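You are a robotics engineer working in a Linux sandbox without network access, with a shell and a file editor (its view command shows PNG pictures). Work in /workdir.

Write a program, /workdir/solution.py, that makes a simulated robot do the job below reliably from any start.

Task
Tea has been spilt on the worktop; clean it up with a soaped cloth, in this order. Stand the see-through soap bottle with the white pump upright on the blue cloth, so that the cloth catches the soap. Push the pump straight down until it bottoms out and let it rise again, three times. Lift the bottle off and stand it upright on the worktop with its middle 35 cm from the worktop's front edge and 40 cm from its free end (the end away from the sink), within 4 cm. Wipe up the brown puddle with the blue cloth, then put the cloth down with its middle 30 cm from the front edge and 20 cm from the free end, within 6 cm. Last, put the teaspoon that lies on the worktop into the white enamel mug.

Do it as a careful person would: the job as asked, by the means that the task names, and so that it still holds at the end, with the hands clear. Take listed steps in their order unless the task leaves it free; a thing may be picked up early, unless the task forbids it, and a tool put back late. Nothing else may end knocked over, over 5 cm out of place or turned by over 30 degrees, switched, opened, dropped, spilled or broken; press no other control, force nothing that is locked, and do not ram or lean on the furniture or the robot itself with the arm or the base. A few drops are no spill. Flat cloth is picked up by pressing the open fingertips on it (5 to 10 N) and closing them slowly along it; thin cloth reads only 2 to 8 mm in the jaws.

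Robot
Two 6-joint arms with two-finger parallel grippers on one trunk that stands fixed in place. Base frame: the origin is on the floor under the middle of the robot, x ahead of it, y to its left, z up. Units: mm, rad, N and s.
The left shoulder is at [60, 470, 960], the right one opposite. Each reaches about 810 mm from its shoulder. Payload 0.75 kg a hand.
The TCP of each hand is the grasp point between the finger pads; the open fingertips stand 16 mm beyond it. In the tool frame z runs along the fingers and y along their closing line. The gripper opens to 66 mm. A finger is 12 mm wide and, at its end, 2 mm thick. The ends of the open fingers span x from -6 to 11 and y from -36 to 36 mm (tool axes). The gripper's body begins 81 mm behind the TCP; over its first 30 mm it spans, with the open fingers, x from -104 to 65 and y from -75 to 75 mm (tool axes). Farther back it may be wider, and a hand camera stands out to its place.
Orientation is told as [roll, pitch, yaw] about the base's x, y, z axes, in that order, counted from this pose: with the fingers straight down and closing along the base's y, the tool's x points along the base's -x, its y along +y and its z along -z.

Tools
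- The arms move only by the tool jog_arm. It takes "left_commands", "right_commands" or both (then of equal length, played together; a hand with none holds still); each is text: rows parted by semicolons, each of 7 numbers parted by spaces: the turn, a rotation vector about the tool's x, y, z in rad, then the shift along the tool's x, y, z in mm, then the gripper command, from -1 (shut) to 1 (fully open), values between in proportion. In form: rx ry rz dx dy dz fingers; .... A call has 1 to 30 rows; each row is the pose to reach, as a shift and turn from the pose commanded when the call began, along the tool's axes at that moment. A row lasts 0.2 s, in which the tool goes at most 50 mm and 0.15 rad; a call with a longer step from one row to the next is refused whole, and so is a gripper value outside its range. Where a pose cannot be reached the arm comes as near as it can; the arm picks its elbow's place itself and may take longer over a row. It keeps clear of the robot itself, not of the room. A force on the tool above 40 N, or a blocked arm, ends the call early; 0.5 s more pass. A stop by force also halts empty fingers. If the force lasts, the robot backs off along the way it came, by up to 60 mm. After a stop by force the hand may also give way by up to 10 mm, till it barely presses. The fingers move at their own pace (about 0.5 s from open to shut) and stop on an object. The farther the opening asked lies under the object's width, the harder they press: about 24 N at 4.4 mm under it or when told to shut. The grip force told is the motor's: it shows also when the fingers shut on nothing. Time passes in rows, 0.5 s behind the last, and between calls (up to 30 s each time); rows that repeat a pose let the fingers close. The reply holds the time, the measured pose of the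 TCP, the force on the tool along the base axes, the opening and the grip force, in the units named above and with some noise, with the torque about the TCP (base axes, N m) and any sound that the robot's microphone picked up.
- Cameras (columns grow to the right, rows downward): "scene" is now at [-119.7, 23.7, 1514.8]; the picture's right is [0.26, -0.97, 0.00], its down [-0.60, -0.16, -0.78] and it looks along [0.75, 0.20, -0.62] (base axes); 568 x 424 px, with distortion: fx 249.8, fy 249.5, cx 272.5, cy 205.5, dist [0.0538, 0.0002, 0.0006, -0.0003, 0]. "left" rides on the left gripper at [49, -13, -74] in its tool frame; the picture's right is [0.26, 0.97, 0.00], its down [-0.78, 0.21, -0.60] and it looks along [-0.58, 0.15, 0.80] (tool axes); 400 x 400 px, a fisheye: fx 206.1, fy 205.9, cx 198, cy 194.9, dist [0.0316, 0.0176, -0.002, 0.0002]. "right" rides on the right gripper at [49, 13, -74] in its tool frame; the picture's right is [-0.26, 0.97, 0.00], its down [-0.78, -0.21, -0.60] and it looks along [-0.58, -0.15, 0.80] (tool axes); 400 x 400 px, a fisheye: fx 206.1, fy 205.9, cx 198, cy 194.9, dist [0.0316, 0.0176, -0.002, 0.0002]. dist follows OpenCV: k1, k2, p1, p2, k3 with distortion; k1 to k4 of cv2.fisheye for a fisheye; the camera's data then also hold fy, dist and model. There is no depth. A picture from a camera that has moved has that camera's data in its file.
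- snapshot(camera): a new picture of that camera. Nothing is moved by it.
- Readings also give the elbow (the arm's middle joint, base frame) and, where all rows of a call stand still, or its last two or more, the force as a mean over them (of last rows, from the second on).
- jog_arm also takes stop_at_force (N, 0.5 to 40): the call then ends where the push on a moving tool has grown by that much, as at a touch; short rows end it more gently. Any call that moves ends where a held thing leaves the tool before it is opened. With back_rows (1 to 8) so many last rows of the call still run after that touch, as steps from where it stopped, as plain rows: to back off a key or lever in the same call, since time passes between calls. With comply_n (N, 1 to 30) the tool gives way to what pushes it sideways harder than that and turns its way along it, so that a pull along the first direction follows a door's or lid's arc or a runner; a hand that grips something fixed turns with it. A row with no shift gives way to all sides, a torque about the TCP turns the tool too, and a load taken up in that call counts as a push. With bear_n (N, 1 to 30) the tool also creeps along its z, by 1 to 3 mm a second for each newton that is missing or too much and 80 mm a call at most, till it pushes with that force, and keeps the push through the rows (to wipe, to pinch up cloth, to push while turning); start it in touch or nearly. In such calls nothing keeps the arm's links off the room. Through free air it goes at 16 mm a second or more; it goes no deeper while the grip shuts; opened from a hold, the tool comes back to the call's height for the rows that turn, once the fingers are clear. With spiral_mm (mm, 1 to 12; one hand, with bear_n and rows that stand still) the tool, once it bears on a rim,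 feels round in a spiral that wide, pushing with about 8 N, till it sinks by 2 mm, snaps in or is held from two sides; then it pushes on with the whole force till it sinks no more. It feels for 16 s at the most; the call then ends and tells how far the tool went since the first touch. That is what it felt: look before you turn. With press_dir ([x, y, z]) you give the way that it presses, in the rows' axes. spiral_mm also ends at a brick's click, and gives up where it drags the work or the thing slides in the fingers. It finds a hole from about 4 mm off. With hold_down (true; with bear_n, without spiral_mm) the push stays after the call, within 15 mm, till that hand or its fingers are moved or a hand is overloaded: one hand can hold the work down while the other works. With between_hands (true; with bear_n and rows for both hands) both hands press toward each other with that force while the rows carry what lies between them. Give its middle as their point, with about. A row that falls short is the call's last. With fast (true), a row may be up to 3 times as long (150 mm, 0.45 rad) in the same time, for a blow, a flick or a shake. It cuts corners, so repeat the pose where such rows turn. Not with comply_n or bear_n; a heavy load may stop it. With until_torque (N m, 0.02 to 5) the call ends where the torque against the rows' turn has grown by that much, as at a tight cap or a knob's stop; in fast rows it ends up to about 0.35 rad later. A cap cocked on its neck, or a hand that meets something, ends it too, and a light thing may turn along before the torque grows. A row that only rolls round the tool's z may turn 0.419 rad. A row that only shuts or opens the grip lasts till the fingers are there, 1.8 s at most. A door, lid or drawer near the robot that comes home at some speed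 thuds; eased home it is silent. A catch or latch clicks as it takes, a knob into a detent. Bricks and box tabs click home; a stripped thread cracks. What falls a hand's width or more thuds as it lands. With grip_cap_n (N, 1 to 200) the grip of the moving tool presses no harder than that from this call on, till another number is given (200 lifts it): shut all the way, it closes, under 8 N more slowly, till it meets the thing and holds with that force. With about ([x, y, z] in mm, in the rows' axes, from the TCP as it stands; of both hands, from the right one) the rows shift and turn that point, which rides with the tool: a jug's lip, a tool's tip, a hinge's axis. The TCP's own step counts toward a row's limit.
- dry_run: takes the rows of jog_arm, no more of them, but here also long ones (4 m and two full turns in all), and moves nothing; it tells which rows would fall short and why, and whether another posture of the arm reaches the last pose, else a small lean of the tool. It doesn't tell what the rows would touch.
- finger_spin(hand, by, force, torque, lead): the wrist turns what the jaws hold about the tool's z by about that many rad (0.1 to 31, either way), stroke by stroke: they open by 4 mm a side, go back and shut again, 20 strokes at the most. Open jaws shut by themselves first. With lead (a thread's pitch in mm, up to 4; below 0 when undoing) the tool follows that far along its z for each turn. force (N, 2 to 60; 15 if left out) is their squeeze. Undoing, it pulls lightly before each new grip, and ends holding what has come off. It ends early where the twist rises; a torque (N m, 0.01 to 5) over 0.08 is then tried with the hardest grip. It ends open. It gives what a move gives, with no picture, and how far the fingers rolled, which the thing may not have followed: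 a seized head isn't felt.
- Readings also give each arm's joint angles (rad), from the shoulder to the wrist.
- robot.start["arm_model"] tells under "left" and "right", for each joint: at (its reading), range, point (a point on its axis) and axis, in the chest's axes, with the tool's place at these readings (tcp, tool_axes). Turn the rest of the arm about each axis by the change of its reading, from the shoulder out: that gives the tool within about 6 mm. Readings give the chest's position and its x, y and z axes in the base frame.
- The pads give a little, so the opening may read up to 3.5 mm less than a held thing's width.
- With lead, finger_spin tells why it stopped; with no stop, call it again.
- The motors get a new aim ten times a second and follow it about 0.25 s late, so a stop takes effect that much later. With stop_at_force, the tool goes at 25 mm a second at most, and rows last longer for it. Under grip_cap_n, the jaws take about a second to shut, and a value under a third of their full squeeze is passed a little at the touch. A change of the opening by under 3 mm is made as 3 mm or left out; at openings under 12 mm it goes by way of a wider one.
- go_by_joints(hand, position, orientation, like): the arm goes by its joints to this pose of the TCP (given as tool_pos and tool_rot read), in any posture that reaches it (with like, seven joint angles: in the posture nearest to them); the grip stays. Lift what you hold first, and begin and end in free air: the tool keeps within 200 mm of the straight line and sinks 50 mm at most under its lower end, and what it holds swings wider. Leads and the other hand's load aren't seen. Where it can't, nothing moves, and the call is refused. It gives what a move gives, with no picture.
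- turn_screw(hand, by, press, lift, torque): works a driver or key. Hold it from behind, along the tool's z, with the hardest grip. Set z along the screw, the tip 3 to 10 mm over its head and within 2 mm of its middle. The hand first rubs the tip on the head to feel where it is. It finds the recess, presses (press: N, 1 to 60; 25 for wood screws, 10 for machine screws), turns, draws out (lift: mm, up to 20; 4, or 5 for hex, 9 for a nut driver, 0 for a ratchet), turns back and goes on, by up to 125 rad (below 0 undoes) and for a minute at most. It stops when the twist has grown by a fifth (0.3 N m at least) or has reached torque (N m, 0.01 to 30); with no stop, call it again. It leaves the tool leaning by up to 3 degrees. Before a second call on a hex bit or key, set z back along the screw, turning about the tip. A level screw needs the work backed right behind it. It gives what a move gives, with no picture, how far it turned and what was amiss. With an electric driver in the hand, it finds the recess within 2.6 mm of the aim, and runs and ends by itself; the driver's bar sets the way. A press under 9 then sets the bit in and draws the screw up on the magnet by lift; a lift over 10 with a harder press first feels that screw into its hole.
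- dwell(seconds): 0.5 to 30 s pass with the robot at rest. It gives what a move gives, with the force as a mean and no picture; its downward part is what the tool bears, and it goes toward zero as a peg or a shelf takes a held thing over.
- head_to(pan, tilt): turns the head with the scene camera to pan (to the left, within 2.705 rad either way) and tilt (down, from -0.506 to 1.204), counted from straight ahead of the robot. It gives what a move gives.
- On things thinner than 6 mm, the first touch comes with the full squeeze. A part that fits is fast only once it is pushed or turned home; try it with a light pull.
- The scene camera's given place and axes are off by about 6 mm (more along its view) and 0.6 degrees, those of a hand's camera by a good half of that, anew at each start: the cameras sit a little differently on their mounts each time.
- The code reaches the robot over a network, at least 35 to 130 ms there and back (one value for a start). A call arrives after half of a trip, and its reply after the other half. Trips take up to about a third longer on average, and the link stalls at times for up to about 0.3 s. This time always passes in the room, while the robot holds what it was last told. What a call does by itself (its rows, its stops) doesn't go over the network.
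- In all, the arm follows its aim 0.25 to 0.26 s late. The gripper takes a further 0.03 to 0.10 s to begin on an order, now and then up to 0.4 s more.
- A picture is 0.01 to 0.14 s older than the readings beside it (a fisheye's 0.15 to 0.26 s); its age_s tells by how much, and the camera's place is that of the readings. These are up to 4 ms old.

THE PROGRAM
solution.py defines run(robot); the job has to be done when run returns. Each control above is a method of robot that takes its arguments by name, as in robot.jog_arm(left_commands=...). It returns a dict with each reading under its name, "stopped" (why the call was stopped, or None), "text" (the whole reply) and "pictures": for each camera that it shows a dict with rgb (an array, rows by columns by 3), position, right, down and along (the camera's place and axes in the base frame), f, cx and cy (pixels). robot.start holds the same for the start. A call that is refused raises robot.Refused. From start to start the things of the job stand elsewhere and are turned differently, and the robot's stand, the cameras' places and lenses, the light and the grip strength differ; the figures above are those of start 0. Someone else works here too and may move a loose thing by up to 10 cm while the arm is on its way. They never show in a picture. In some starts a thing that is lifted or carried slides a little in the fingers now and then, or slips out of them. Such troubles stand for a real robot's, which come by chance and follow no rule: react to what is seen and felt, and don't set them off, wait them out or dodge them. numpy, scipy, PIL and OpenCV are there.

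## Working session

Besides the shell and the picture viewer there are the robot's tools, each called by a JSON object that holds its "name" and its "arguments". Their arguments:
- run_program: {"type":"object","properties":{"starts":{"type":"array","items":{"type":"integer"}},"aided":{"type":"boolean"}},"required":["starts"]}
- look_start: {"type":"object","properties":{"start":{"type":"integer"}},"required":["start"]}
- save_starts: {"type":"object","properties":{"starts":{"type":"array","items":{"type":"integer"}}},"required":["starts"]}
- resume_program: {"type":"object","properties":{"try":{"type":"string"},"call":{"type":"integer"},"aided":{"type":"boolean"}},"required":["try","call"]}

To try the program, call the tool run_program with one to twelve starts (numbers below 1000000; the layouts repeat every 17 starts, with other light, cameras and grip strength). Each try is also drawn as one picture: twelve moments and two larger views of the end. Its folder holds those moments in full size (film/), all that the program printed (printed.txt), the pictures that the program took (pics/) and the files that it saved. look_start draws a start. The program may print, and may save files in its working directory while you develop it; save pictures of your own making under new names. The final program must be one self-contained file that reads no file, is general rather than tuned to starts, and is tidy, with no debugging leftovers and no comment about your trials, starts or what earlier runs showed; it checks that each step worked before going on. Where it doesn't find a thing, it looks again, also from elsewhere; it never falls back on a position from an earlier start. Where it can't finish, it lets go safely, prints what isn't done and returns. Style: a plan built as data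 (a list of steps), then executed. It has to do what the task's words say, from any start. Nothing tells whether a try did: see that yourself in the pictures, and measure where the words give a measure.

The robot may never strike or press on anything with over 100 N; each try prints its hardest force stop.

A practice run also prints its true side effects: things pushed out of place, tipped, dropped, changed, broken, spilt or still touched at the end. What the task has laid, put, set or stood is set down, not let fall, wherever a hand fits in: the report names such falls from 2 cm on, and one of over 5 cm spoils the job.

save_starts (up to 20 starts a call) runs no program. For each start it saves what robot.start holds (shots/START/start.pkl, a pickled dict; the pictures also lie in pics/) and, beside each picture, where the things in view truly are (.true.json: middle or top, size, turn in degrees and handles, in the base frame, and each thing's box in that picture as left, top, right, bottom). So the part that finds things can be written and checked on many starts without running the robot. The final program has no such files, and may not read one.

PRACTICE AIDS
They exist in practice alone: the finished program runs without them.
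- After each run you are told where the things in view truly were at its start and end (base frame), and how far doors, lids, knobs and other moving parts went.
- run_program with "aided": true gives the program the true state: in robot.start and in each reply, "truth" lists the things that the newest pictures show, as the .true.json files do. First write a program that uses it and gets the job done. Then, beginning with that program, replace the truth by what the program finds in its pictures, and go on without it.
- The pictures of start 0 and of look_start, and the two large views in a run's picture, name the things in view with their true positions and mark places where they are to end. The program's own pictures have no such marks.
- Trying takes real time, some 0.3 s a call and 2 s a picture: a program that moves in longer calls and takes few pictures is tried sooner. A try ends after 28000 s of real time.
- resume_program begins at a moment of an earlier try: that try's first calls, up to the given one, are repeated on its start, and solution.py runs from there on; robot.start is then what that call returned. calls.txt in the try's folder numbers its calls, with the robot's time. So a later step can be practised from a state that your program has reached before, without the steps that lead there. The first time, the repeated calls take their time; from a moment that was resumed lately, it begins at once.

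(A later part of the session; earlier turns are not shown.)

{"name": "run_program", "arguments": {"starts": [5,6,14], "aided": true}}

```text
start 5: the program ran to its end; ended at 329 s after 193 calls; force stops 0; side effects: none; picture: runs/017_start5/film.png
truly, at the start (base frame, mm): soap pump bottle middle [450.0, 20.0, 991.0], turned 90.0 degrees; microfibre cloth middle [446.0, 241.0, 913.0], its own corners [[589.0, 115.0, 913.0], [575.0, 374.0, 913.0], [312.0, 363.0, 913.0], [327.0, 104.0, 914.0]], 100% lying open; soap pump middle [441.0, 20.0, 1104.0], slid to -0.0 (shut 0.0, open 13.0); left sink unit worktop top [588.0, 93.0, 910.0], turned -90.0 degrees; teaspoon middle [320.0, -161.0, 917.0], turned 59.0 degrees; enamel mug middle [559.0, -152.0, 950.0], turned 162.0 degrees
truly, at the end (base frame, mm): soap pump bottle middle [450.0, 21.0, 991.0], turned 89.0 degrees; microfibre cloth middle [446.0, 241.0, 913.0], its own corners [[589.0, 115.0, 913.0], [575.0, 374.0, 913.0], [312.0, 363.0, 913.0], [327.0, 104.0, 914.0]], 100% lying open; soap pump middle [441.0, 21.0, 1104.0], slid to -0.0 (shut 0.0, open 13.0); left sink unit worktop top [588.0, 93.0, 910.0], turned -90.0 degrees; teaspoon middle [337.0, -245.0, 917.0], turned 79.0 degrees; enamel mug middle [559.0, -152.0, 950.0], turned 162.0 degrees
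truly, parts that move: soap pump slides from 0 (shut) to 13 (open) mm: -0 at the start, -0 to -0 on the way, -0 at the end; glass cleaner trigger turns from 0 (shut) to 20 (open) degrees: -0 at the start, -0 to -0 on the way, -0 at the end

start 6: the program ran to its end; ended at 373 s after 223 calls; force stops 0; side effects: none; picture: runs/017_start6/film.png
truly, at the start (base frame, mm): soap pump bottle middle [450.0, 20.0, 991.0], turned 90.0 degrees; microfibre cloth middle [446.0, 241.0, 913.0], its own corners [[589.0, 115.0, 913.0], [575.0, 374.0, 913.0], [312.0, 363.0, 913.0], [327.0, 104.0, 914.0]], 100% lying open; soap pump middle [441.0, 20.0, 1104.0], slid to -0.0 (shut 0.0, open 13.0); left sink unit worktop top [588.0, 93.0, 910.0], turned -90.0 degrees; teaspoon middle [355.0, -175.0, 917.0], turned 94.0 degrees; enamel mug middle [549.0, -107.0, 950.0], turned -164.0 degrees
truly, at the end (base frame, mm): soap pump bottle middle [448.0, 21.0, 991.0], turned 85.0 degrees; microfibre cloth middle [446.0, 241.0, 913.0], its own corners [[589.0, 115.0, 913.0], [575.0, 374.0, 913.0], [312.0, 363.0, 913.0], [327.0, 104.0, 914.0]], 100% lying open; soap pump middle [439.0, 21.0, 1104.0], slid to -0.0 (shut 0.0, open 13.0); left sink unit worktop top [588.0, 93.0, 910.0], turned -90.0 degrees; teaspoon middle [365.0, -163.0, 917.0], turned 91.0 degrees; enamel mug middle [549.0, -107.0, 950.0], turned -164.0 degrees
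truly, parts that move: soap pump slides from 0 (shut) to 13 (open) mm: -0 at the start, -0 to -0 on the way, -0 at the end; glass cleaner trigger turns from 0 (shut) to 20 (open) degrees: -0 at the start, -0 to -0 on the way, -0 at the end

start 14: the program ran to its end; ended at 272 s after 162 calls; force stops 0; side effects: none; picture: runs/017_start14/film.png
truly, at the start (base frame, mm): soap pump bottle middle [500.0, 70.0, 991.0], turned 90.0 degrees; microfibre cloth middle [496.0, 291.0, 913.0], its own corners [[639.0, 165.0, 913.0], [625.0, 424.0, 913.0], [362.0, 413.0, 913.0], [377.0, 154.0, 914.0]], 100% lying open; soap pump middle [491.0, 70.0, 1104.0], slid to -0.0 (shut 0.0, open 13.0); left sink unit worktop top [638.0, 143.0, 910.0], turned -90.0 degrees; teaspoon middle [396.0, -146.0, 917.0], turned 136.0 degrees; enamel mug middle [600.0, -119.0, 950.0], turned -98.0 degrees
truly, at the end (base frame, mm): soap pump bottle middle [500.0, 70.0, 991.0], turned 90.0 degrees; microfibre cloth middle [496.0, 291.0, 913.0], its own corners [[639.0, 165.0, 913.0], [625.0, 424.0, 913.0], [362.0, 413.0, 913.0], [377.0, 154.0, 914.0]], 100% lying open; soap pump middle [491.0, 70.0, 1104.0], slid to -0.0 (shut 0.0, open 13.0); left sink unit worktop top [638.0, 143.0, 910.0], turned -90.0 degrees; teaspoon middle [423.0, -83.0, 917.0], turned 89.0 degrees; enamel mug middle [600.0, -119.0, 950.0], turned -98.0 degrees
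truly, parts that move: soap pump slides from 0 (shut) to 13 (open) mm: -0 at the start, -0 to -0 on the way, -0 at the end
```

```bash
cd /workdir && for s in 5 6 14; do echo "-- $s"; grep STAT runs/017_start$s/log.txt | sed 's/\.0\([],]\)/\1/g; s/STAT 0 //; s/, / /g' | cut -c1-100; done
```

```text
-- 5
(0.3 -0.3) tilt0 0 [(4.4 32.8 933.6 12 [907 928]) (4.4 33.4 1041.7 12 [1014 1036])]
(-0.1 0.3) tilt0 0 [(4.4 33.1 926.6 18 [906 929]) (4.4 33 1034.6 18 [1013 1038])]
(0.1 -0.25) tilt0 0 the spoon is not where it was expected 0 56
(-0.55 0.1) tilt0 0 the right arm cannot reach there 0 60
(0.3 0.1) tilt0 0 [(6 33.2 927.3 17 [906 928]) (6 33 1033.9 17 [1011 1036])]
(0.3 -0.3) tilt0 0 [(4.8 32.5 932 7 [908 926]) (4.8 33 1039.5 7 [1016 1034])]
(-0.1 0.3) tilt0 5 [(4.3 33.3 926.5 17 [906 929]) (4.3 33 1032.4 17 [1011 1035])]
(0.1 -0.25) tilt0 0 [(4.4 32.5 931 2 [909 925]) (4.4 32.8 1038.6 1 [1017 1032])]
(-0.55 0.1) tilt0 18 [(4.5 33.3 926.7 13 [907 928]) (4.5 33.5 1031.3 13 [1010 1033])]
(0.3 0.1) tilt0 0 stopped in row 10 (right hand): the held thing left the tool; the commanded pose i
-- 6
(0.3 -0.3) tilt0 0 stopped in row 8 (right hand): the held thing left the tool; the commanded pose i
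(-0.1 0.3) tilt0 5 [(4.3 28.2 926.9 9 [908 926]) (4.3 28 1033.4 9 [1014 1033])]
(0.1 -0.25) tilt0 13 the spoon is not where it was expected 18 54
(-0.55 0.1) tilt0 18 [(4.7 28.6 925.1 13 [907 928]) (4.7 28.2 1037.1 13 [1018 1040])]
(0.3 0.1) tilt0 5 [(6.1 27.8 928.2 5 [909 926]) (6.1 27.9 1035.8 6 [1016 1034])]
(0.3 -0.3) tilt0 3 [(4.3 27.8 930.3 7 [908 926]) (4.3 27.6 1038.8 7 [1017 1035])]
(-0.1 0.3) tilt0 5 [(4.7 27.9 927.7 22 [905 930]) (4.3 27.9 1037.4 21 [1011 1044])]
(0.1 -0.25) tilt0 5 [(4.3 28.4 928.6 12 [907 928]) (4.3 28.3 1035.5 12 [1014 1034])]
(-0.55 0.1) tilt0 0 [(4.3 27.4 925.2 4 [909 926]) (4.3 28.1 1031.6 3 [1015 1032])]
(0.3 0.1) tilt0 0 [(5.8 28 928 1 [910 924]) (5.8 27.7 1035.4 1 [1017 1032])]
-- 14
(0.3 -0.3) tilt0 0 [(5.2 31.5 924.9 14 [906 928]) (5.2 31.6 1033.9 14 [1017 1038])]
(-0.1 0.3) tilt0 0 the hand cannot get at the spoon 0 31
(0.1 -0.25) tilt0 0 the spoon is not where it was expected 13 37
(-0.55 0.1) tilt0 13 the right arm cannot reach there 13 41
(0.3 0.1) tilt0 13 [(7 32 924 11 [907 927]) (6.7 31.9 1030.7 11 [1016 1035])]
(0.3 0.1) tilt0 13 stopped in row 7 (right hand): the held thing left the tool; the commanded pose i
(0.3 -0.3) tilt0 18 [(1.7 31.8 925.1 76 [900 941]) (1.7 32.1 1036.2 76 [1012 1053])]
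(-0.1 0.3) tilt0 18 [(4.9 32.3 930.1 16 [906 928]) (4.9 32.2 1036.3 17 [1012 1035])]
(0.1 -0.25) tilt0 0 [(5.2 32.5 925 3 [909 925]) (5.2 32 1033.7 3 [1018 1034])]
(-0.55 0.1) tilt0 18 the hand cannot get at the spoon 18 138
(0.3 0.1) tilt0 18 [(7 31.6 923.9 15 [906 928]) (7 32.1 1034.2 16 [1018 1040])]
```

```bash
cd /workdir && cat dev/mk.sh && wc -l src/*.py && cat src/50_job.py
```

```text
#!/bin/bash
cd /workdir; cat src/[1-5]*.py ${1:+dev/$1.py} dev/spy.py > solution.py; python -m py_compile solution.py
  121 src/10_geometry.py
   95 src/20_outline.py
  242 src/30_scene.py
  178 src/40_arm.py
  563 src/50_job.py
 1199 total


# ---------------------------------------------------------------- the job

class Job:
    """The arms, and what is known so far."""

    GAZES = [(0.15, 0.8), (0.35, 0.72), (-0.1, 0.88)]       # pan and tilt of the head
    LOOKOUTS = [(200, 620), (250, 250), (380, 520)]         # where a hand looks, from the front edge and the free end

    def __init__(self, robot):
        self.robot = robot
        self.left, self.right = Arm(robot, "left"), Arm(robot, "right")
        self.gaze = self.worktop = self.puddle = self.tea = None
        self.holding = None                 # the arm that holds the cloth or the spoon
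        self.scene_error = np.zeros(3)      # from where the scene camera sees a place to where the left hand finds it
        self.pushes, self.spoon_in_mug = 0, False

    def scene(self, gaze=GAZES[0]):
        if gaze != self.gaze:
            self.robot.head_to(pan=gaze[0], tilt=gaze[1])
            self.gaze = gaze
        return Picture(self.robot.snapshot(camera="scene")["pictures"]["scene"])

    def pictures(self):
        """Pictures of the worktop: from the head, and then from a hand held high over it."""
        yield from map(self.scene, self.GAZES)
        for lookout in self.LOOKOUTS if self.worktop and not self.holding else ():
            place = self.worktop.place(*lookout)
            arm = min((self.left, self.right), key=lambda one: apart(one.shoulder, place))
            rot = hand_axes(arm.bearing(place), 0.5)
            arm.travel(arm.posture(arm.within_reach(place - 320 * rot[:, 2], rot), rot), OPEN)
            picture = arm.look()
            arm.travel(arm.zero)
            yield picture

    def find(self, finder):
        """Look for a thing from one place after another."""
        for picture in self.pictures():
            try:
                return finder(picture, self.worktop)
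            except Trouble as trouble:
                print('not found', trouble)  #D
                reason = trouble
        raise reason

    def withdraw(self):
        """Set down what is held, and bring both hands back to their rest."""
        arm = self.holding
        if arm and arm.width > 1.2:
            with contextlib.suppress(Trouble):
                arm.move(arm.pos - 5 * UP)
                arm.lower(140)
        self.holding = None
        for arm in (self.left, self.right):
            if arm.width < OPEN - 3:
                arm.jaws(OPEN)
            if np.linalg.norm(arm.pos - arm.zero_pos) > 25:
                clear = arm.pos - 90 * arm.rot[:, 2]
                arm.move(arm.within_reach(at_height(clear, max(clear[2], WORKTOP_Z + 130)), arm.rot))
                arm.travel(arm.zero)


def is_surveyed(job):
    return job.puddle is not None


def survey(job):
    job.worktop = job.find(lambda picture, _: Worktop(picture))
    job.puddle = job.tea = job.find(find_puddle)
    print('corner', job.worktop.corner, 'tea', job.tea.mean(0), len(job.tea))  #D


# ---------------------------------------------------------------- the bottle

def see_bottle(picture, doubt, *guesses):
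    """The bottle's pose in a picture, if it is within about doubt mm of one of the guessed poses."""
    spread = [doubt, doubt, 7, 0.05, 0.05, 0.12]
    collar, fit = max((fit_outline(picture, bottle_outline, guess, spread) for guess in guesses), key=lambda f: f[1])
    print('bottle fit', collar[:3], np.degrees(collar[3:]).round(), round(fit, 2))  #D
    if fit < 0.22 or apart(collar, guesses[0]) > 15 + 2 * doubt:
        raise Trouble("the bottle is not where it was expected")
    return collar


class HeldBottle:
    """The bottle in the fingers, where it may slide down and swing to a side."""

    def __init__(self, arm, collar):
        self.arm, self.standing = arm, collar
        self.note(collar)

    def note(self, collar):
        self.grip, self.axes = (collar[:3] - self.arm.pos) @ self.arm.rot, self.arm.rot.T @ pose_axes(collar)

    def pose(self):
        axes = self.arm.rot @ self.axes
        return np.r_[self.arm.at(self.grip), np.cross(UP, axes[:, 2])[:2], heading_of(axes[:, 0])]

    def height(self):
        return self.pose()[2] - self.standing[2]

    def righting(self):
        """The turn that brings the bottle upright again, if it hangs plainly askew."""
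        spin = np.r_[self.standing[3:5] - self.pose()[3:5], 0]
        return spin * (np.linalg.norm(spin) > 0.08)

    def look(self):
        slides = [(0, 0), (18, 0), (32, 0), (25, 0.2), (25, -0.2)]
        guesses = [self.pose() + np.r_[-drop * UP, swing * self.arm.rot[:2, 2], 0] for drop, swing in slides]
        self.note(see_bottle(self.arm.look(), 4, *guesses))
        print('   grip', self.grip - PAD, 'clear', round(self.height()), 'w', self.arm.width)  #D

    def move(self, place, height, swing=0.0):
        rot = turn(swing * UP) @ turn(self.righting()) @ self.arm.rot
        self.arm.move(at_height(place, self.standing[2] + height) - rot @ self.grip, rot, pace=12)
        if self.arm.width < 4:
            raise Slipped("the bottle slipped out")
        self.look()

    def set_down(self):
        """Stand the bottle where it is, and bring the open fingers to its collar, where they cannot hook the nozzle."""
        arm = self.arm
        if arm.width >= 4:
            with contextlib.suppress(Trouble):
                arm.move(arm.pos - 3 * UP)
                arm.lower(self.height() + 15)
        arm.load = 0.0
        arm.jaws(48)
        self.look()
        collar = self.pose()
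        for _ in range(3):
            if np.linalg.norm(collar[:3] - arm.at(PAD)) < 8:
                break
            arm.move(collar[:3] - arm.rot @ PAD, pace=8)
            collar = see_bottle(arm.look(), 6, collar)


def take_bottle(job):
    """Grip the collar from the side, out of the nozzle's way."""
    arm = job.left
    seen = collar = job.find(find_bottle)

    def axes(aside):
        return hand_axes(arm.bearing(seen[:3]) + aside, np.radians(78), np.pi)

    def merit(aside):
        nozzle_ahead = np.cos(arm.bearing(seen[:3]) + aside - seen[5])
        return min(arm.spare_reach(seen[:3], axes(aside)), 35) + 60 * min(nozzle_ahead, -0.2) - 10 * abs(aside)

    level = axes(max(np.radians([-25, -35, -45, -60, 25, 35, 45, 60]), key=merit))
    arm.travel(arm.posture(seen[:3] - level @ (PAD + 160 * UP), level), OPEN)
    for back, doubt in ((85, 18), (35, 8), (0, 6), (0, 4), (0, 4), (0, 4)):
        collar = see_bottle(arm.look(), doubt, collar)
        print('   in hand', (collar[:3] - arm.at(PAD)) @ arm.rot)  #D
        if np.all(abs((collar[:3] - arm.at(PAD)) @ arm.rot - [1, 0, 0]) < [4.5, 4, 6]):
            break
        rot = turn(np.r_[collar[3:5], 0]) @ level
        arm.move(collar[:3] - rot @ (PAD + back * UP), rot, pace=20 if back else 12)
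    else:
        raise Trouble("the fingers did not get round the collar")
    job.scene_error = (collar[:3] - seen[:3]) * [1, 1, 0]
    print('scene error', job.scene_error)  #D
    arm.jaws(0)
    if not 22 < arm.width < 35:
        raise Trouble("the fingers did not close on the collar")
    arm.load = 5.0
    return HeldBottle(arm, collar)


def swing_to(arm, target):
    """The turn of the level hand that leaves its wrist comfortably bent at the target."""
    heading = heading_of(arm.rot[:, 2])
    return arm.bearing(target) + np.copysign(np.radians(25), heading - arm.bearing(arm.pos)) - heading


def carry_bottle(job, bottle, target):
    """Carry the bottle low over the worktop in short stages, watching how it hangs, and stand it at the target."""
    start = at_height(bottle.standing, WORKTOP_Z)
    stages = int(apart(start, target) / 90) + 1
    swing = swing_to(bottle.arm, target) / stages
    try:
        for stage, place in enumerate(np.linspace(start, target, stages + 1)):
            bottle.move(place, 35, swing if stage else 0.0)
            if bottle.height() < 22 or bottle.righting().any():
                bottle.move(place, 35)
        bottle.move(target, 16)
    finally:
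        bottle.set_down()
    job.withdraw()


def is_bottle_on_cloth(job):
    cloth, collar = job.find(find_cloth), job.find(find_bottle)
    outlet = collar[:3] + NOZZLE_REACH * toward(collar[5])
    print('on cloth', round(depth_in(cloth, collar)), round(depth_in(cloth, outlet)), 'nozzle', round(np.degrees(collar[5])))  #D
    return min(depth_in(cloth, collar), depth_in(cloth, outlet)) > BOTTLE_RADIUS + 8


def stand_bottle_on_cloth(job):
    """Stand the bottle so that its nozzle points at the cloth's middle."""
    middle = middle_of(job.find(find_cloth))
    bottle = take_bottle(job)
    nozzle = bottle.standing[5] + swing_to(job.left, middle)
    carry_bottle(job, bottle, middle + job.scene_error - 35 * toward(nozzle))


def is_pump_pushed(job, times):
    return job.pushes >= times


def press_to_stop(arm):
    """Press down till more force sinks the fingertips no farther. Returns the height that they came to."""
    lowest = np.inf
    with contextlib.suppress(Trouble):      # a stop by force is the bottom, too
        for force, rows in ((15, 12), (18, 6), (21, 6)):
            arm.bear(force, np.zeros((rows, 3)))
            before, lowest = lowest, arm.at(TIP)[2]
            if before - lowest < 1.2:
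                break
    return min(lowest, arm.at(TIP)[2])


def push_pump(job, times):
    """Push the pump's head down with the shut fingertips and let it rise, looking at it before each push."""
    if not is_bottle_on_cloth(job):
        return stand_bottle_on_cloth(job)
    arm, collar = job.left, job.find(find_bottle)

    def head(above):
        return placed(collar, (PUMP_TOP_Z - COLLAR_Z) * UP[None])[0] + above * UP

    rot = arm.leaning(head(45))
    arm.travel(arm.posture(head(55) - rot @ TIP, rot), OPEN)
    collar = see_bottle(arm.look(), 14, collar)
    arm.move(head(30) - rot @ TIP, rot)
    while not is_pump_pushed(job, times):
        collar = see_bottle(arm.look(), 5, collar)
        arm.jaws(0)
        arm.move(head(10) - rot @ TIP, rot, pace=8)
        sunk = head(0)[2] - press_to_stop(arm)
        print('PUSH sunk', round(sunk, 1), 'off', (arm.at(TIP) - head(0))[:2], 'lean', round(np.degrees(np.arccos(-rot[2, 2]))))  #D
        if not 0 < sunk < 2 * PUMP_TRAVEL:
            raise Trouble("the fingertips missed the pump")
        job.pushes += 1
        arm.move(at_height(arm.pos, (head(30) - rot @ TIP)[2]), rot, pace=8)
        arm.jaws(OPEN)
    job.withdraw()


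def is_bottle_at(job, spot):
    collar = job.find(find_bottle)
    print('BOTTLE off', (collar[:3] - job.worktop.place(spot.from_front, spot.from_end))[:2])  #D
    return apart(collar, job.worktop.place(spot.from_front, spot.from_end)) < spot.within


def stand_bottle_at(job, spot):
    bottle = take_bottle(job)
    carry_bottle(job, bottle, job.worktop.place(spot.from_front, spot.from_end) + job.scene_error)


# ---------------------------------------------------------------- the cloth

def pinch_cloth(job, farthest):
    """Pinch up the cloth's middle, with the hand leaning so that it reaches the farthest place too."""
    arm, cloth = job.left, job.find(find_cloth)
    middle = middle_of(cloth)
    place = middle + job.scene_error
    rot = arm.leaning(max(place, farthest, key=lambda p: apart(p, arm.shoulder)) + 40 * UP, least=0.5)
    arm.travel(arm.posture(arm.within_reach(place + 90 * UP - rot @ TIP, rot), rot), OPEN)
    below = TopView(arm.look(), WORKTOP_Z + 5, place, half=max(0.5 * depth_in(cloth, middle), 10))
    blue = is_blue(below.rgb)
    print('blue', blue.mean(), (~blue & (below.grey > 45)).mean(), depth_in(cloth, middle))  #D
    if blue.sum() <= 3 * np.sum(~blue & (below.grey > 45)):
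        raise Trouble("the cloth is not where it was expected")
    arm.move(place + 18 * UP - rot @ TIP, rot, pace=15)
    arm.bear(7, np.zeros((12, 3)))
    with contextlib.suppress(Slipped):      # folds come and go between the closing fingers
        arm.bear(7, np.zeros((14, 3)), grip=np.linspace(OPEN, 0, 14))
    arm.bear(7, np.zeros((4, 3)), grip=0)
    if arm.width < 1.2:
        raise Trouble("the fingers caught no cloth")
    job.holding = arm


def drag_cloth(job, place):
    arm = job.left
    if arm.at(TIP)[2] < WORKTOP_Z + 20:
        arm.move(arm.pos + 20 * UP, pace=10)
    arm.move(at_height(place, WORKTOP_Z + 32) - arm.rot @ TIP, pace=18)
    if arm.width < 1.2:
        raise Slipped("the cloth slipped out")


def is_tea_gone(job):
    """Whether the place of the puddle is in plain view and clean."""
    picture, middle = job.scene(), job.puddle.mean(0)
    tea = find_tea(picture, job.worktop, 30)
    tea = tea[np.linalg.norm(tea - middle, axis=1) < 110]
    job.tea = tea if len(tea) else job.puddle
    view = TopView(picture, WORKTOP_Z, middle, half=160)
    there = np.linalg.norm(view.points - middle, axis=-1) < np.linalg.norm(job.puddle - middle, axis=1).max()
    print('TEA left', len(tea), 'hidden', view.odd(job.worktop)[there].mean())  #D
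    return len(tea) == 0 and view.odd(job.worktop)[there].mean() < 0.1


def wipe_puddle(job):
    """Rub to and fro over the tea in three lanes, and draw the cloth aside."""
    arm, worktop = job.left, job.worktop
    middle = job.tea.mean(0) + job.scene_error
    radius = max(np.linalg.norm(job.tea - job.tea.mean(0), axis=1).max(), 30)
    if not job.holding:
        pinch_cloth(job, middle + radius * toward(arm.bearing(middle)))
    lanes = [[middle + radius * (depth * worktop.back + lane * worktop.along) for depth in (-1.3, 1.1)]
             for lane in (0, -0.65, 0.65)]
    drag_cloth(job, lanes[0][0])
    arm.move(arm.pos - 15 * UP, pace=8)
    arm.bear(7, np.zeros((6, 3)))
    for near, far in lanes:
        here = at_height(arm.at(TIP), WORKTOP_Z)
        arm.bear(7, np.vstack([np.linspace(*leg)[1:] for leg in ((here, near, 4), (near, far, 10), (far, near, 10))]) - here)
    drag_cloth(job, job.puddle.mean(0) - 230 * worktop.back - 50 * worktop.along)


def is_cloth_at(job, spot):
    if job.holding:
        return False
    middle = middle_of(job.find(find_cloth))
    print('CLOTH off', (middle - job.worktop.place(spot.from_front, spot.from_end))[:2])  #D
    return apart(middle, job.worktop.place(spot.from_front, spot.from_end)) < spot.within


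def lay_cloth_at(job, spot):
    """Draw the cloth to the spot, and as much beyond as its middle trails the fingers."""
    arm, goal = job.left, job.worktop.place(spot.from_front, spot.from_end) + job.scene_error
    if not job.holding:
        pinch_cloth(job, goal + 40 * toward(arm.bearing(goal)))
    way = goal - at_height(arm.at(TIP), WORKTOP_Z)
    drag_cloth(job, goal + unit(way) * min(0.4 * np.linalg.norm(way), 55))
    arm.move(arm.pos - 15 * UP, pace=8)
    job.holding = None
    job.withdraw()


# ---------------------------------------------------------------- the spoon

def clearance(pos, rot, posts):
    """How far the hand's bulk keeps from the worktop and from upright cylinders (middle, radius, height)."""
    points = pos + BULK @ rot.T
    heights = points[:, 2] - WORKTOP_Z
    return min(heights.min(), *(np.maximum(np.hypot(*(points - middle)[:, :2].T) - radius, heights - height).min()
                                for middle, radius, height in posts))


def posts_of(rim, collar):
    """Cylinders round the mug, its handle wherever that points, the bottle and its nozzle."""
    return [(rim, MUG_RADIUS + 3, MUG_HEIGHT), (rim, MUG_RADIUS + 35, MUG_HEIGHT - 8),
            (collar[:3], BOTTLE_RADIUS, PUMP_TOP_Z), (collar[:3] + 45 * toward(collar[5]), 25, PUMP_TOP_Z)]


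class HeldSpoon:
    """The spoon in the fingers, where the hand's camera sees the end of its handle."""

    def __init__(self, arm, middle, heading, leans):
        self.arm, self.leans = arm, leans
        self.way = unit(toward(heading) @ arm.rot * [1, 0, 1])      # to the bowl's tip, in the tool frame
        self.tip = TIP - 7 * UP + self.way * (SPOON_LENGTH / 2 + (middle - arm.at(TIP)) @ toward(heading))
        self.edges = self.handle_edges(arm.look())
        self.trail = []                                             # postures on the way to the mug

    def handle_edges(self, picture):
        """How plainly edges run along the handle's end, for each place across it."""
        along, across = (grid[..., None] for grid in np.mgrid[18:36:0.4, -10:10:0.4])
        points = TIP - 6 * UP - along * self.way + across * [0, 1, 0]
        strip = picture.sample(picture.log_colour(0.8).mean(-1), self.arm.pos + points @ self.arm.rot.T)
        return ndimage.gaussian_filter1d(edges_along(strip, 0.04).mean(0), 1)

    def look(self):
        """A picture of the hand's camera, if it shows the handle where it was."""
        self.trail.append(self.arm.joints)
        if self.arm.width < 0.6:
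            raise Slipped("the spoon slipped out")
        picture, weights = self.arm.look(), np.maximum(self.edges - 0.5 * self.edges.max(), 0)
        edges = ndimage.maximum_filter1d(self.handle_edges(picture), 5)
        print('handle', round(weights @ edges / (weights @ self.edges), 2), 'ref', round(self.edges.max(), 2))  #D
        if weights @ edges < 0.35 * weights @ self.edges:
            raise Trouble("the spoon has shifted in the fingers")
        return picture


def is_handy(leans):
    """Whether a pinch, leaning so far toward the bowl and to a side, will let the bowl hang into the mug."""
    return leans[0] > 0.12 and abs(leans[1]) < 0.12


def take_spoon(job, posts):
    """Pinch the handle from above and lift it. An awkward pinch goes near the neck, which lies higher."""
    arm = job.right
    middle, heading = job.find(find_spoon)

    def pose(leans, height):
        place = at_height(middle + (-18 if is_handy(leans) else 3) * toward(heading), WORKTOP_Z + height)
        twist = np.clip((heading - arm.bearing(place) + np.pi) % (2 * np.pi) - np.pi, -2.95, 2.95)
        rot = turn(leans[1] * toward(heading)) @ hand_axes(arm.bearing(place) + twist, leans[0])
        return place - rot @ TIP, rot

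    def merit(leans):
        return (2 * min(arm.spare_reach(*pose(leans, 15)), Arm.SPARE) + 5 * min(clearance(*pose(leans, 0), posts), 12)
                + 8 * is_handy(leans) - 20 * abs(leans[0] - 0.3) - 150 * abs(leans[1]))

    leans = max(itertools.product(np.arange(-0.6, 0.5, 0.05), np.arange(-0.3, 0.31, 0.05)), key=merit)
    print('leans', np.array(leans), round(merit(leans)))  #D
    if arm.spare_reach(*pose(leans, 15)) < 0 or clearance(*pose(leans, 0), posts) < -15:
        raise Trouble("the hand cannot get at the spoon")
    hover, rot = pose(leans, 115)
    arm.travel(arm.posture(arm.within_reach(hover, rot), rot), OPEN)
    for doubt, height, grip in ((45, 35, OPEN), (20, 12, 26)):
        expected = middle
        middle, heading = find_spoon(arm.look(), job.worktop, near=middle)
        if apart(middle, expected) > doubt:
            raise Trouble("the spoon is not where it was expected")
        arm.move(*pose(leans, height), pace=12, grip=grip)
    if not arm.lower(28):
        raise Trouble("the fingers did not find the worktop")
    arm.send([(arm.aim[0] + 4 * UP, arm.aim[1])] * 6, [22, 18, 14, 0, 0, 0])
    if not 0.6 < arm.width < 14:
        raise Trouble("the fingers did not close on the spoon's handle")
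    job.holding = arm
    spoon = HeldSpoon(arm, middle, heading, leans)
    arm.move(arm.within_reach(arm.pos + 110 * UP, arm.rot), pace=15)
    return spoon


def lay_spoon_down(job, spoon, rim):
    """Lay the spoon where it is easy to take, drawing it backward on the way down so that its bowl trails."""
    arm, ahead = job.right, -job.worktop.along
    places = [job.worktop.place(90, from_end) for from_end in (660, 610, 710, 560, 510)]
    rot = hand_axes(heading_of(ahead), max(spoon.leans[0], -0.3))
    pos = max(places, key=lambda place: min(apart(place, rim), 150)) + 12 * UP - rot @ TIP
    above = arm.posture(arm.within_reach(pos + 100 * UP + 60 * ahead, rot), rot)
    for joints in [*reversed(spoon.trail), above]:
        arm.travel(joints, pace=0.09)
    arm.move(arm.within_reach(pos, rot), rot, pace=12)
    arm.lower(25)
    arm.send([(arm.aim[0] + 11 * UP, arm.aim[1])] * 2)
    job.holding = None
    job.withdraw()


def mug_poses(arm, spoon, rim, aside):
    """The hand's poses: looking at the mug, with the spoon's bowl over it, and with the bowl on its bottom."""
    heading = arm.bearing(rim) + aside

    def bringing_tip(place):
        for lean in np.arange(0.97, 1.5, 0.02):
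            rot = hand_axes(heading, lean, np.pi)
            if arm.spare_reach(place - rot @ spoon.tip, rot) > Arm.SPARE:
                break
        return place - rot @ spoon.tip, rot

    look = hand_axes(heading, 0.7, np.pi)
    return ((rim - look @ [25, 50, 170], look), bringing_tip(rim + 30 * UP),
            bringing_tip(rim - (MUG_HEIGHT - 15) * UP - 12 * toward(heading)))


def has_mug_moved(job, rim):
    with contextlib.suppress(Trouble):      # the hand may hide it
        return apart(find_mug(job.scene(), job.worktop), rim) > 25


def is_spoon_in_mug(job):
    return job.spoon_in_mug


def put_spoon_in_mug(job):
    """Look into the mug, stand the spoon's bowl on its bottom, let go and look into it again."""
    arm = job.right
    seen, collar = job.find(find_mug), job.find(find_bottle)
    spoon = take_spoon(job, posts_of(seen, collar))
    if not is_handy(spoon.leans):
        return lay_spoon_down(job, spoon, seen)

    def merit(aside):
        poses = mug_poses(arm, spoon, seen, aside)
        return (min(Arm.SPARE, *(arm.spare_reach(*pose) for pose in poses))
                + min(25, *(clearance(*pose, posts_of(seen, collar)) for pose in poses))
                + 7 * job.worktop.holds(poses[0][0] + poses[0][1] @ spoon.tip, 50) - 5 * abs(aside))

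    aside = max(np.radians([20, -20, 30, -30, 40, -40]), key=merit)
    try:
        arm.travel(arm.posture(*mug_poses(arm, spoon, seen, aside)[0]), pace=0.09)
        rim = at_height(see_mug(spoon.look(), seen), seen[2])
        look, over, down = mug_poses(arm, spoon, rim, aside)
        print('choice', round(np.degrees(aside)), [round(np.degrees(np.arccos(-p[1][2, 2]))) for p in (over, down)], round(merit(aside)), 'tip', spoon.tip, 'w', arm.width)  #D
        arm.move(*over, pace=15)
        spoon.look()
        if has_mug_moved(job, seen):
            raise Trouble("the mug has been moved")
        arm.move(*down, pace=10)
        arm.lower(9)
    except Trouble:
        if arm.width >= 0.6:
            lay_spoon_down(job, spoon, seen)
        raise
    job.holding = None
    arm.jaws(30)
    arm.move(arm.pos - 55 * arm.rot[:, 2] + 25 * UP, grip=OPEN)
    arm.move(*look)
    picture = arm.look()
    job.spoon_in_mug = shows_handle(picture, see_mug(picture, rim))
    job.withdraw()


# ---------------------------------------------------------------- the plan

Spot = namedtuple("Spot", "from_front from_end within")
Step = namedtuple("Step", "name is_done action arguments", defaults=[()])

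PLAN = [
    Step("look over the worktop", is_surveyed, survey),
    Step("stand the bottle on the cloth", is_bottle_on_cloth, stand_bottle_on_cloth),
    Step("push the pump three times", is_pump_pushed, push_pump, [3]),
    Step("stand the bottle at its place", is_bottle_at, stand_bottle_at, [Spot(350, 400, 20)]),
    Step("wipe up the puddle", is_tea_gone, wipe_puddle),
    Step("put the cloth down at its place", is_cloth_at, lay_cloth_at, [Spot(300, 200, 33)]),
    Step("put the spoon into the mug", is_spoon_in_mug, put_spoon_in_mug),
    Step("see that the bottle is still at its place", is_bottle_at, stand_bottle_at, [Spot(350, 400, 30)]),
    Step("see that the cloth is still at its place", is_cloth_at, lay_cloth_at, [Spot(300, 200, 48)]),
]
TRIES = 6


def carry_out(job, step):
    """Act till the step's check holds. Tells whether it does."""
    for tries_left in range(TRIES, -1, -1):
        try:
            if step.is_done(job, *step.arguments):
                return True
            if tries_left:
                step.action(job, *step.arguments)
        except (Trouble, job.robot.Refused) as trouble:
            print(f"Could not {step.name}: {trouble}")
            if isinstance(trouble, Slipped):
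                job.holding = None
            recover(job)
    return False


def recover(job):
    for _ in range(3):
        with contextlib.suppress(Trouble, job.robot.Refused):
            return job.withdraw()


def run(robot):
    job = Job(robot)
    for index, step in enumerate(PLAN):
        print('=====', step.name)  #D
        if not carry_out(job, step):
            recover(job)
            print("Not done: " + "; ".join(left.name for left in PLAN[index:]))
            return
    print("All done.")
```

```bash
cd /workdir && cat src/10_geometry.py src/40_arm.py
```

```text
"""Soap a cloth, wipe up spilt tea with it and put a teaspoon into a mug."""
import contextlib
import itertools
from collections import namedtuple

import cv2
import numpy as np
from scipy import ndimage
from scipy.spatial.transform import Rotation

UP = np.array([0.0, 0.0, 1.0])
FINGERS_DOWN = np.diag([-1.0, 1.0, -1.0])

# Sizes in mm.
WORKTOP_Z, WORKTOP_DEPTH, WORKTOP_LENGTH = 910.0, 600.0, 780.0
BOTTLE_RADIUS, COLLAR_Z, PUMP_TOP_Z, NOZZLE_REACH, PUMP_TRAVEL = 36.0, 160.0, 204.0, 65.0, 13.0
MUG_HEIGHT, MUG_RADIUS = 80.0, 41.5
SPOON_LENGTH = 140.0
OPEN = 66.0

# Places in the tool frame: the middle of the pads, the fingertips, and the hand's bulky parts.
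PAD = np.array([3.0, 0.0, 0.0])
TIP = np.array([5.0, 0.0, 16.0])
BULK = np.array([[x, side * y, z] for side in (-1, 1) for x, y, z in (
    (0, 55, -45), (20, 75, -81), (-20, 75, -81), (65, 25, -72), (65, 25, -111), (-60, 25, -81), (-60, 0, -81),
    (-104, 25, -81), (-104, 0, -81), (-104, 25, -125), (40, 40, -190), (-40, 40, -190))], float)


class Trouble(Exception):
    """An action did not go as planned."""


class Slipped(Trouble):
    """What was held has left the fingers."""


# ---------------------------------------------------------------- geometry

def unit(v):
    return np.asarray(v, float) / np.linalg.norm(v)


def turn(vector):
    """Rotation matrix of a rotation vector."""
    return cv2.Rodrigues(np.asarray(vector, float))[0]


def turn_between(a, b):
    """Rotation vector, in base axes, that takes orientation a to b."""
    return Rotation.from_matrix(b @ a.T).as_rotvec()


def toward(heading):
    return np.array([np.cos(heading), np.sin(heading), 0.0])


def heading_of(v):
    return np.arctan2(v[1], v[0])


def at_height(p, z):
    return np.array([p[0], p[1], z], float)


def apart(a, b):
    """Distance between two places, seen from above."""
    return float(np.hypot(a[0] - b[0], a[1] - b[1]))


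def middle_of(polygon):
    moments = cv2.moments(polygon)
    return np.array([moments["m10"] / moments["m00"], moments["m01"] / moments["m00"], WORKTOP_Z])


def depth_in(polygon, place):
    """How far a place lies inside a polygon, seen from above."""
    return cv2.pointPolygonTest(polygon, (float(place[0]), float(place[1])), True)


def hand_axes(heading, lean, roll=0.0):
    """Fingers leaning from straight down toward a heading, rolled about their own axis."""
    return turn(heading * UP) @ turn([0, -lean, 0]) @ FINGERS_DOWN @ turn(roll * UP)


class Picture:
    """A picture with its camera's lens and place."""

    def __init__(self, data, shift=0.0):
        self.rgb = np.ascontiguousarray(data["rgb"])
        self.eye = np.asarray(data["position"], float) + shift
        self.axes = np.array([data["right"], data["down"], data["along"]], float).T
        self.focal = np.array([data["f"], data.get("fy", data["f"])])
        self.centre = np.array([data["cx"], data["cy"]])
        self.dist = np.asarray(data.get("dist", np.zeros(5)), float)
        self.fisheye = data.get("model") == "fisheye"

    def pixels(self, points):
        x, y, z = np.moveaxis((np.asarray(points, float) - self.eye) @ self.axes, -1, 0)
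        d = self.dist
        if self.fisheye:
            r = np.hypot(x, y) + 1e-9
            angle = np.minimum(np.arctan2(r, z), 1.6)
            s = angle * angle
            k = angle * (1 + s * (d[0] + s * (d[1] + s * (d[2] + s * d[3])))) / r
            u, v = x * k, y * k
        else:
            x, y = x / np.maximum(z, 1), y / np.maximum(z, 1)
            s = x * x + y * y
            k = 1 + s * (d[0] + s * (d[1] + s * d[4]))
            u = x * k + 2 * d[2] * x * y + d[3] * (s + 2 * x * x)
            v = y * k + 2 * d[3] * x * y + d[2] * (s + 2 * y * y)
        return np.stack([u, v], -1) * self.focal + self.centre

    def sample(self, image, points, outside=0.0):
        """Values of an image of this camera at a two-dimensional array of points."""
        uv = self.pixels(points).astype(np.float32)
        return cv2.remap(image, uv[..., 0], uv[..., 1], cv2.INTER_LINEAR, borderValue=(outside,) * 4)

    def log_colour(self, blur):
        return np.log(cv2.GaussianBlur(self.rgb.astype(np.float32), (0, 0), blur) + 20)


# ---------------------------------------------------------------- the arms

class Arm:
    """One arm: its kinematics, its readings and moves that allow for its joints' friction."""

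    JOINTS = [0, 1, 3, 4, 5, 6]
    SPARE = 25.0                                                # near full stretch, friction reads as a great force
    STIFFNESS = np.array([1000.0, 195, 300, 200, 200, 200])     # N m per rad

    def __init__(self, robot, hand):
        self.robot, self.hand = robot, hand
        model = robot.start["arm_model"][hand]
        chest, chest_axes = np.array(robot.start["chest position"]), np.array(robot.start["chest axes"])
        self.zero, self.limits = (np.array(model[key])[self.JOINTS] for key in ("at", "range"))
        self.pivots = np.array(model["point"])[self.JOINTS] @ chest_axes + chest
        self.axles = np.array([unit(a) for a in np.array(model["axis"])[self.JOINTS] @ chest_axes])
        self.zero_pos = np.array(model["tcp"]) @ chest_axes + chest
        self.zero_rot = Rotation.from_matrix((np.array(model["tool_axes"]) @ chest_axes).T).as_matrix()
        self.shoulder, elbow, wrist = self.pivots[[1, 2, 4]]
        self.arm_length = np.linalg.norm(elbow - self.shoulder) + np.linalg.norm(wrist - elbow)
        self.hand_length = np.linalg.norm(self.zero_pos - wrist)
        self.read(robot.start)
        self.aim, self.grip = (self.pos, self.rot), self.width      # what was last commanded
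        self.camera_error = None
        self.load = 0.0                                             # weight of what is held, in N

    def read(self, reply):
        self.pos = np.array(reply[f"{self.hand}_tool_pos"])
        self.rot = Rotation.from_euler("xyz", reply[f"{self.hand}_tool_rot"]).as_matrix() @ FINGERS_DOWN
        self.joints = np.array(reply[f"{self.hand}_joint angles"])[self.JOINTS]
        self.wrench = np.r_[reply[f"{self.hand}_wrist_force"], reply[f"{self.hand}_wrist_torque"]]
        self.width = reply[f"{self.hand}_width"]
        self.stopped = reply["stopped"]

    def at(self, point):
        """Where a point of the tool frame is now."""
        return self.pos + self.rot @ point

    def forward(self, joints):
        """Position and axes of the tool, and the joints' pivots and axles."""
        rot, shift, pivots, axles = np.eye(3), np.zeros(3), [], []
        for pivot, axle, angle in zip(self.pivots, self.axles, joints - self.zero):
            pivots.append(rot @ pivot + shift)
            axles.append(rot @ axle)
            step = turn(axle * angle)
            shift, rot = shift + rot @ (pivot - step @ pivot), rot @ step
        return rot @ self.zero_pos + shift, rot @ self.zero_rot, np.array(pivots), np.array(axles)

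    def inverse(self, pos, rot, joints):
        """Joint angles near the given ones for a pose, and by how many mm they miss it."""
        for _ in range(40):
            now, axes, pivots, axles = self.forward(joints)
            error = np.r_[pos - now, 200 * turn_between(axes, rot)]
            if np.linalg.norm(error) < 0.05:
                break
            jacobian = np.vstack([np.cross(axles, now - pivots).T, 200 * axles.T])
            step = np.linalg.solve(jacobian.T @ jacobian + 25 * np.eye(6), jacobian.T @ error)
            joints = np.clip(joints + step * min(1, 0.3 / np.abs(step).max()), *self.limits.T)
        return joints, np.linalg.norm(error)

    def posture(self, pos, rot):
        """Joint angles that reach a pose with the wrist bent the same way as at rest."""
        waist = self.zero[0] + (self.bearing(pos) - self.bearing(self.zero_pos)) * self.axles[0, 2]
        upper = self.inverse(pos, rot, np.array([waist, 0.2, 1.5, 0, 0.8, 0]))[0][:3]
        for forearm, roll in itertools.product((0, 1.5, -1.5), (0, 2, -2)):
            joints, miss = self.inverse(pos, rot, np.r_[upper, forearm, 0.8, roll])
            if miss < 1 and joints[4] > 0:
                return joints
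        raise Trouble(f"the {self.hand} arm cannot reach there")

    def bearing(self, place):
        return heading_of(np.asarray(place) - self.shoulder)

    def spare_reach(self, pos, rot):
        return self.arm_length - np.linalg.norm(pos - self.hand_length * rot[:, 2] - self.shoulder)

    def within_reach(self, pos, rot):
        """The place, drawn toward the shoulder on its level as far as the arm needs to reach it."""
        wrist = pos - self.hand_length * rot[:, 2] - self.shoulder
        most = np.sqrt(max((self.arm_length - self.SPARE) ** 2 - wrist[2] ** 2, 0))
        return pos - max(np.hypot(*wrist[:2]) - most, 0) * toward(heading_of(wrist))

    def leaning(self, place, least=0.1):
        """Axes of the hand, leaning outward no more than is needed to bring the fingertips to a place."""
        for lean in np.arange(least, 0.95, 0.02):
            rot = hand_axes(self.bearing(place), lean)
            if self.spare_reach(place - rot @ TIP, rot) > self.SPARE:
                break
        return rot

    def lags(self, joints):
        """How far each joint rests from its command after turning forward, and after turning back."""
        pos, _, pivots, axles = self.forward(joints)
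        sag = np.cross(axles, pos - pivots) @ (-self.load * UP) / 1000 / self.STIFFNESS
        return (sag + np.array([-4, 1, -2, -6, -4, -5]) / 1000,
                sag + np.array([4, 0.068 * apart(pos, self.shoulder), 15, 4, 7, 5]) / 1000)

    def send(self, poses, grip=None, **options):
        """Command the poses as they are, with the jaws opened to grip mm (one value, or one for each pose)."""
        rows, last = [], self.aim
        for (pos, rot), self.grip in zip(poses, np.broadcast_to(self.grip if grip is None else grip, len(poses))):
            spin = turn_between(last[1], rot)
            count = int(max(np.linalg.norm(pos - last[0]) / 45, np.linalg.norm(spin) / 0.14)) + 1
            rows += [(last[0] + (pos - last[0]) * k / count, turn(spin * k / count) @ last[1], self.grip)
                     for k in range(1, count + 1)]
            last = pos, rot
        for first in range(0, len(rows), 30):
            (pos, rot), batch = self.aim, rows[first:first + 30]
            numbers = [(*turn_between(rot, r) @ rot, *(p - pos) @ rot, np.clip(2 * g / OPEN - 1, -1, 1))
                       for p, r, g in batch]
            text = "; ".join(" ".join(f"{v:.4f}" for v in row) for row in numbers)
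            self.read(self.robot.jog_arm(**{f"{self.hand}_commands": text}, **options))
            self.aim = batch[-1][:2]
            if self.stopped:
                self.aim = self.pos, self.rot
                raise (Slipped if "left the tool" in self.stopped else Trouble)(self.stopped)

    def follow(self, poses, grip=None):
        """Go through poses in free air, commanding each joint as far beyond as friction will hold it back."""
        joints = self.inverse(self.pos, self.rot, self.joints)[0]
        lag = joints - self.inverse(*self.aim, joints)[0]
        commands = []
        for pos, rot in poses:
            ahead, miss = self.inverse(pos, rot, joints)
            if miss > 25:
                raise Trouble(f"the {self.hand} arm cannot go that way")
            change, joints = ahead - joints, ahead
            lag += np.clip(np.where(change > 0, *self.lags(joints)) - lag, -10 * abs(change), 10 * abs(change))
            commands.append(self.forward(joints - lag)[:2])
        self.send(commands + commands[-1:] * 2, grip)
        if np.linalg.norm(self.pos - poses[-1][0]) > 25:
            raise Trouble(f"the {self.hand} arm did not get where it was sent")
        self.aim = self.forward(self.inverse(self.pos, self.rot, joints)[0] - lag)[:2]

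    def move(self, pos, rot=None, pace=25, grip=None):
        """Go along a straight line, pace mm a row."""
        spin = turn_between(self.rot, self.rot if rot is None else rot)
        count = int(max(np.linalg.norm(pos - self.pos), 250 * np.linalg.norm(spin)) / pace) + 1
        self.follow([(self.pos + (pos - self.pos) * k / count, turn(spin * k / count) @ self.rot)
                     for k in range(1, count + 1)], grip)
        print('     miss', self.pos - pos)  #D

    def travel(self, joints, grip=None, pace=0.11):
        """Turn all joints evenly to a posture, pace rad a row at most."""
        count = int(np.abs((joints - self.joints) * [1.5, 1.5, 1.5, 1, 1, 1]).max() / pace) + 1
        self.follow([self.forward(between)[:2] for between in np.linspace(self.joints, joints, count + 1)[1:]], grip)
        print('     miss', self.pos - self.forward(joints)[0])  #D

    def jaws(self, grip):
        self.send([self.aim] * 3, grip)

    def lower(self, most):
        """Sink in small steps till the hand, or what it holds, rests on something. Tells whether it does."""
        floor, slack = self.pos[2] - most, 2       # friction may swallow the first steps
        while self.pos[2] > floor:
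            before = self.pos[2]
            self.send([(self.aim[0] - 3 * UP, self.aim[1])] * 2)
            slack = 0 if before - self.pos[2] > 1 else slack - 1
            if slack < 0:
                return True
        return False

    def bear(self, force, shifts, grip=None):
        """Press straight down with a force, while going through level shifts from where the hand is."""
        pos, rot = self.aim
        self.send([(pos + shift, rot) for shift in shifts], grip, bear_n=force, press_dir=(-UP @ rot).tolist())
        self.aim = at_height(self.aim[0], self.pos[2] - force), rot

    def look(self):
        """A picture of the hand's camera, its place corrected by where it sees the fingertips."""
        data = self.robot.snapshot(camera=self.hand)["pictures"][self.hand]
        if self.camera_error is None:
            fingers = [tuple(part @ self.rot.T for part in piece[:3]) + piece[3:] for piece in finger_outline(self.width)]
            pose, fit = fit_outline(Picture(data), lambda eye: fingers, np.r_[self.pos, 0, 0, 0], [4, 4, 4, 0, 0, 0])
            self.camera_error = (pose[:3] - self.pos) @ self.rot
            print('camera', self.camera_error, round(fit, 2))  #D
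        return Picture(data, -self.rot @ self.camera_error)
```

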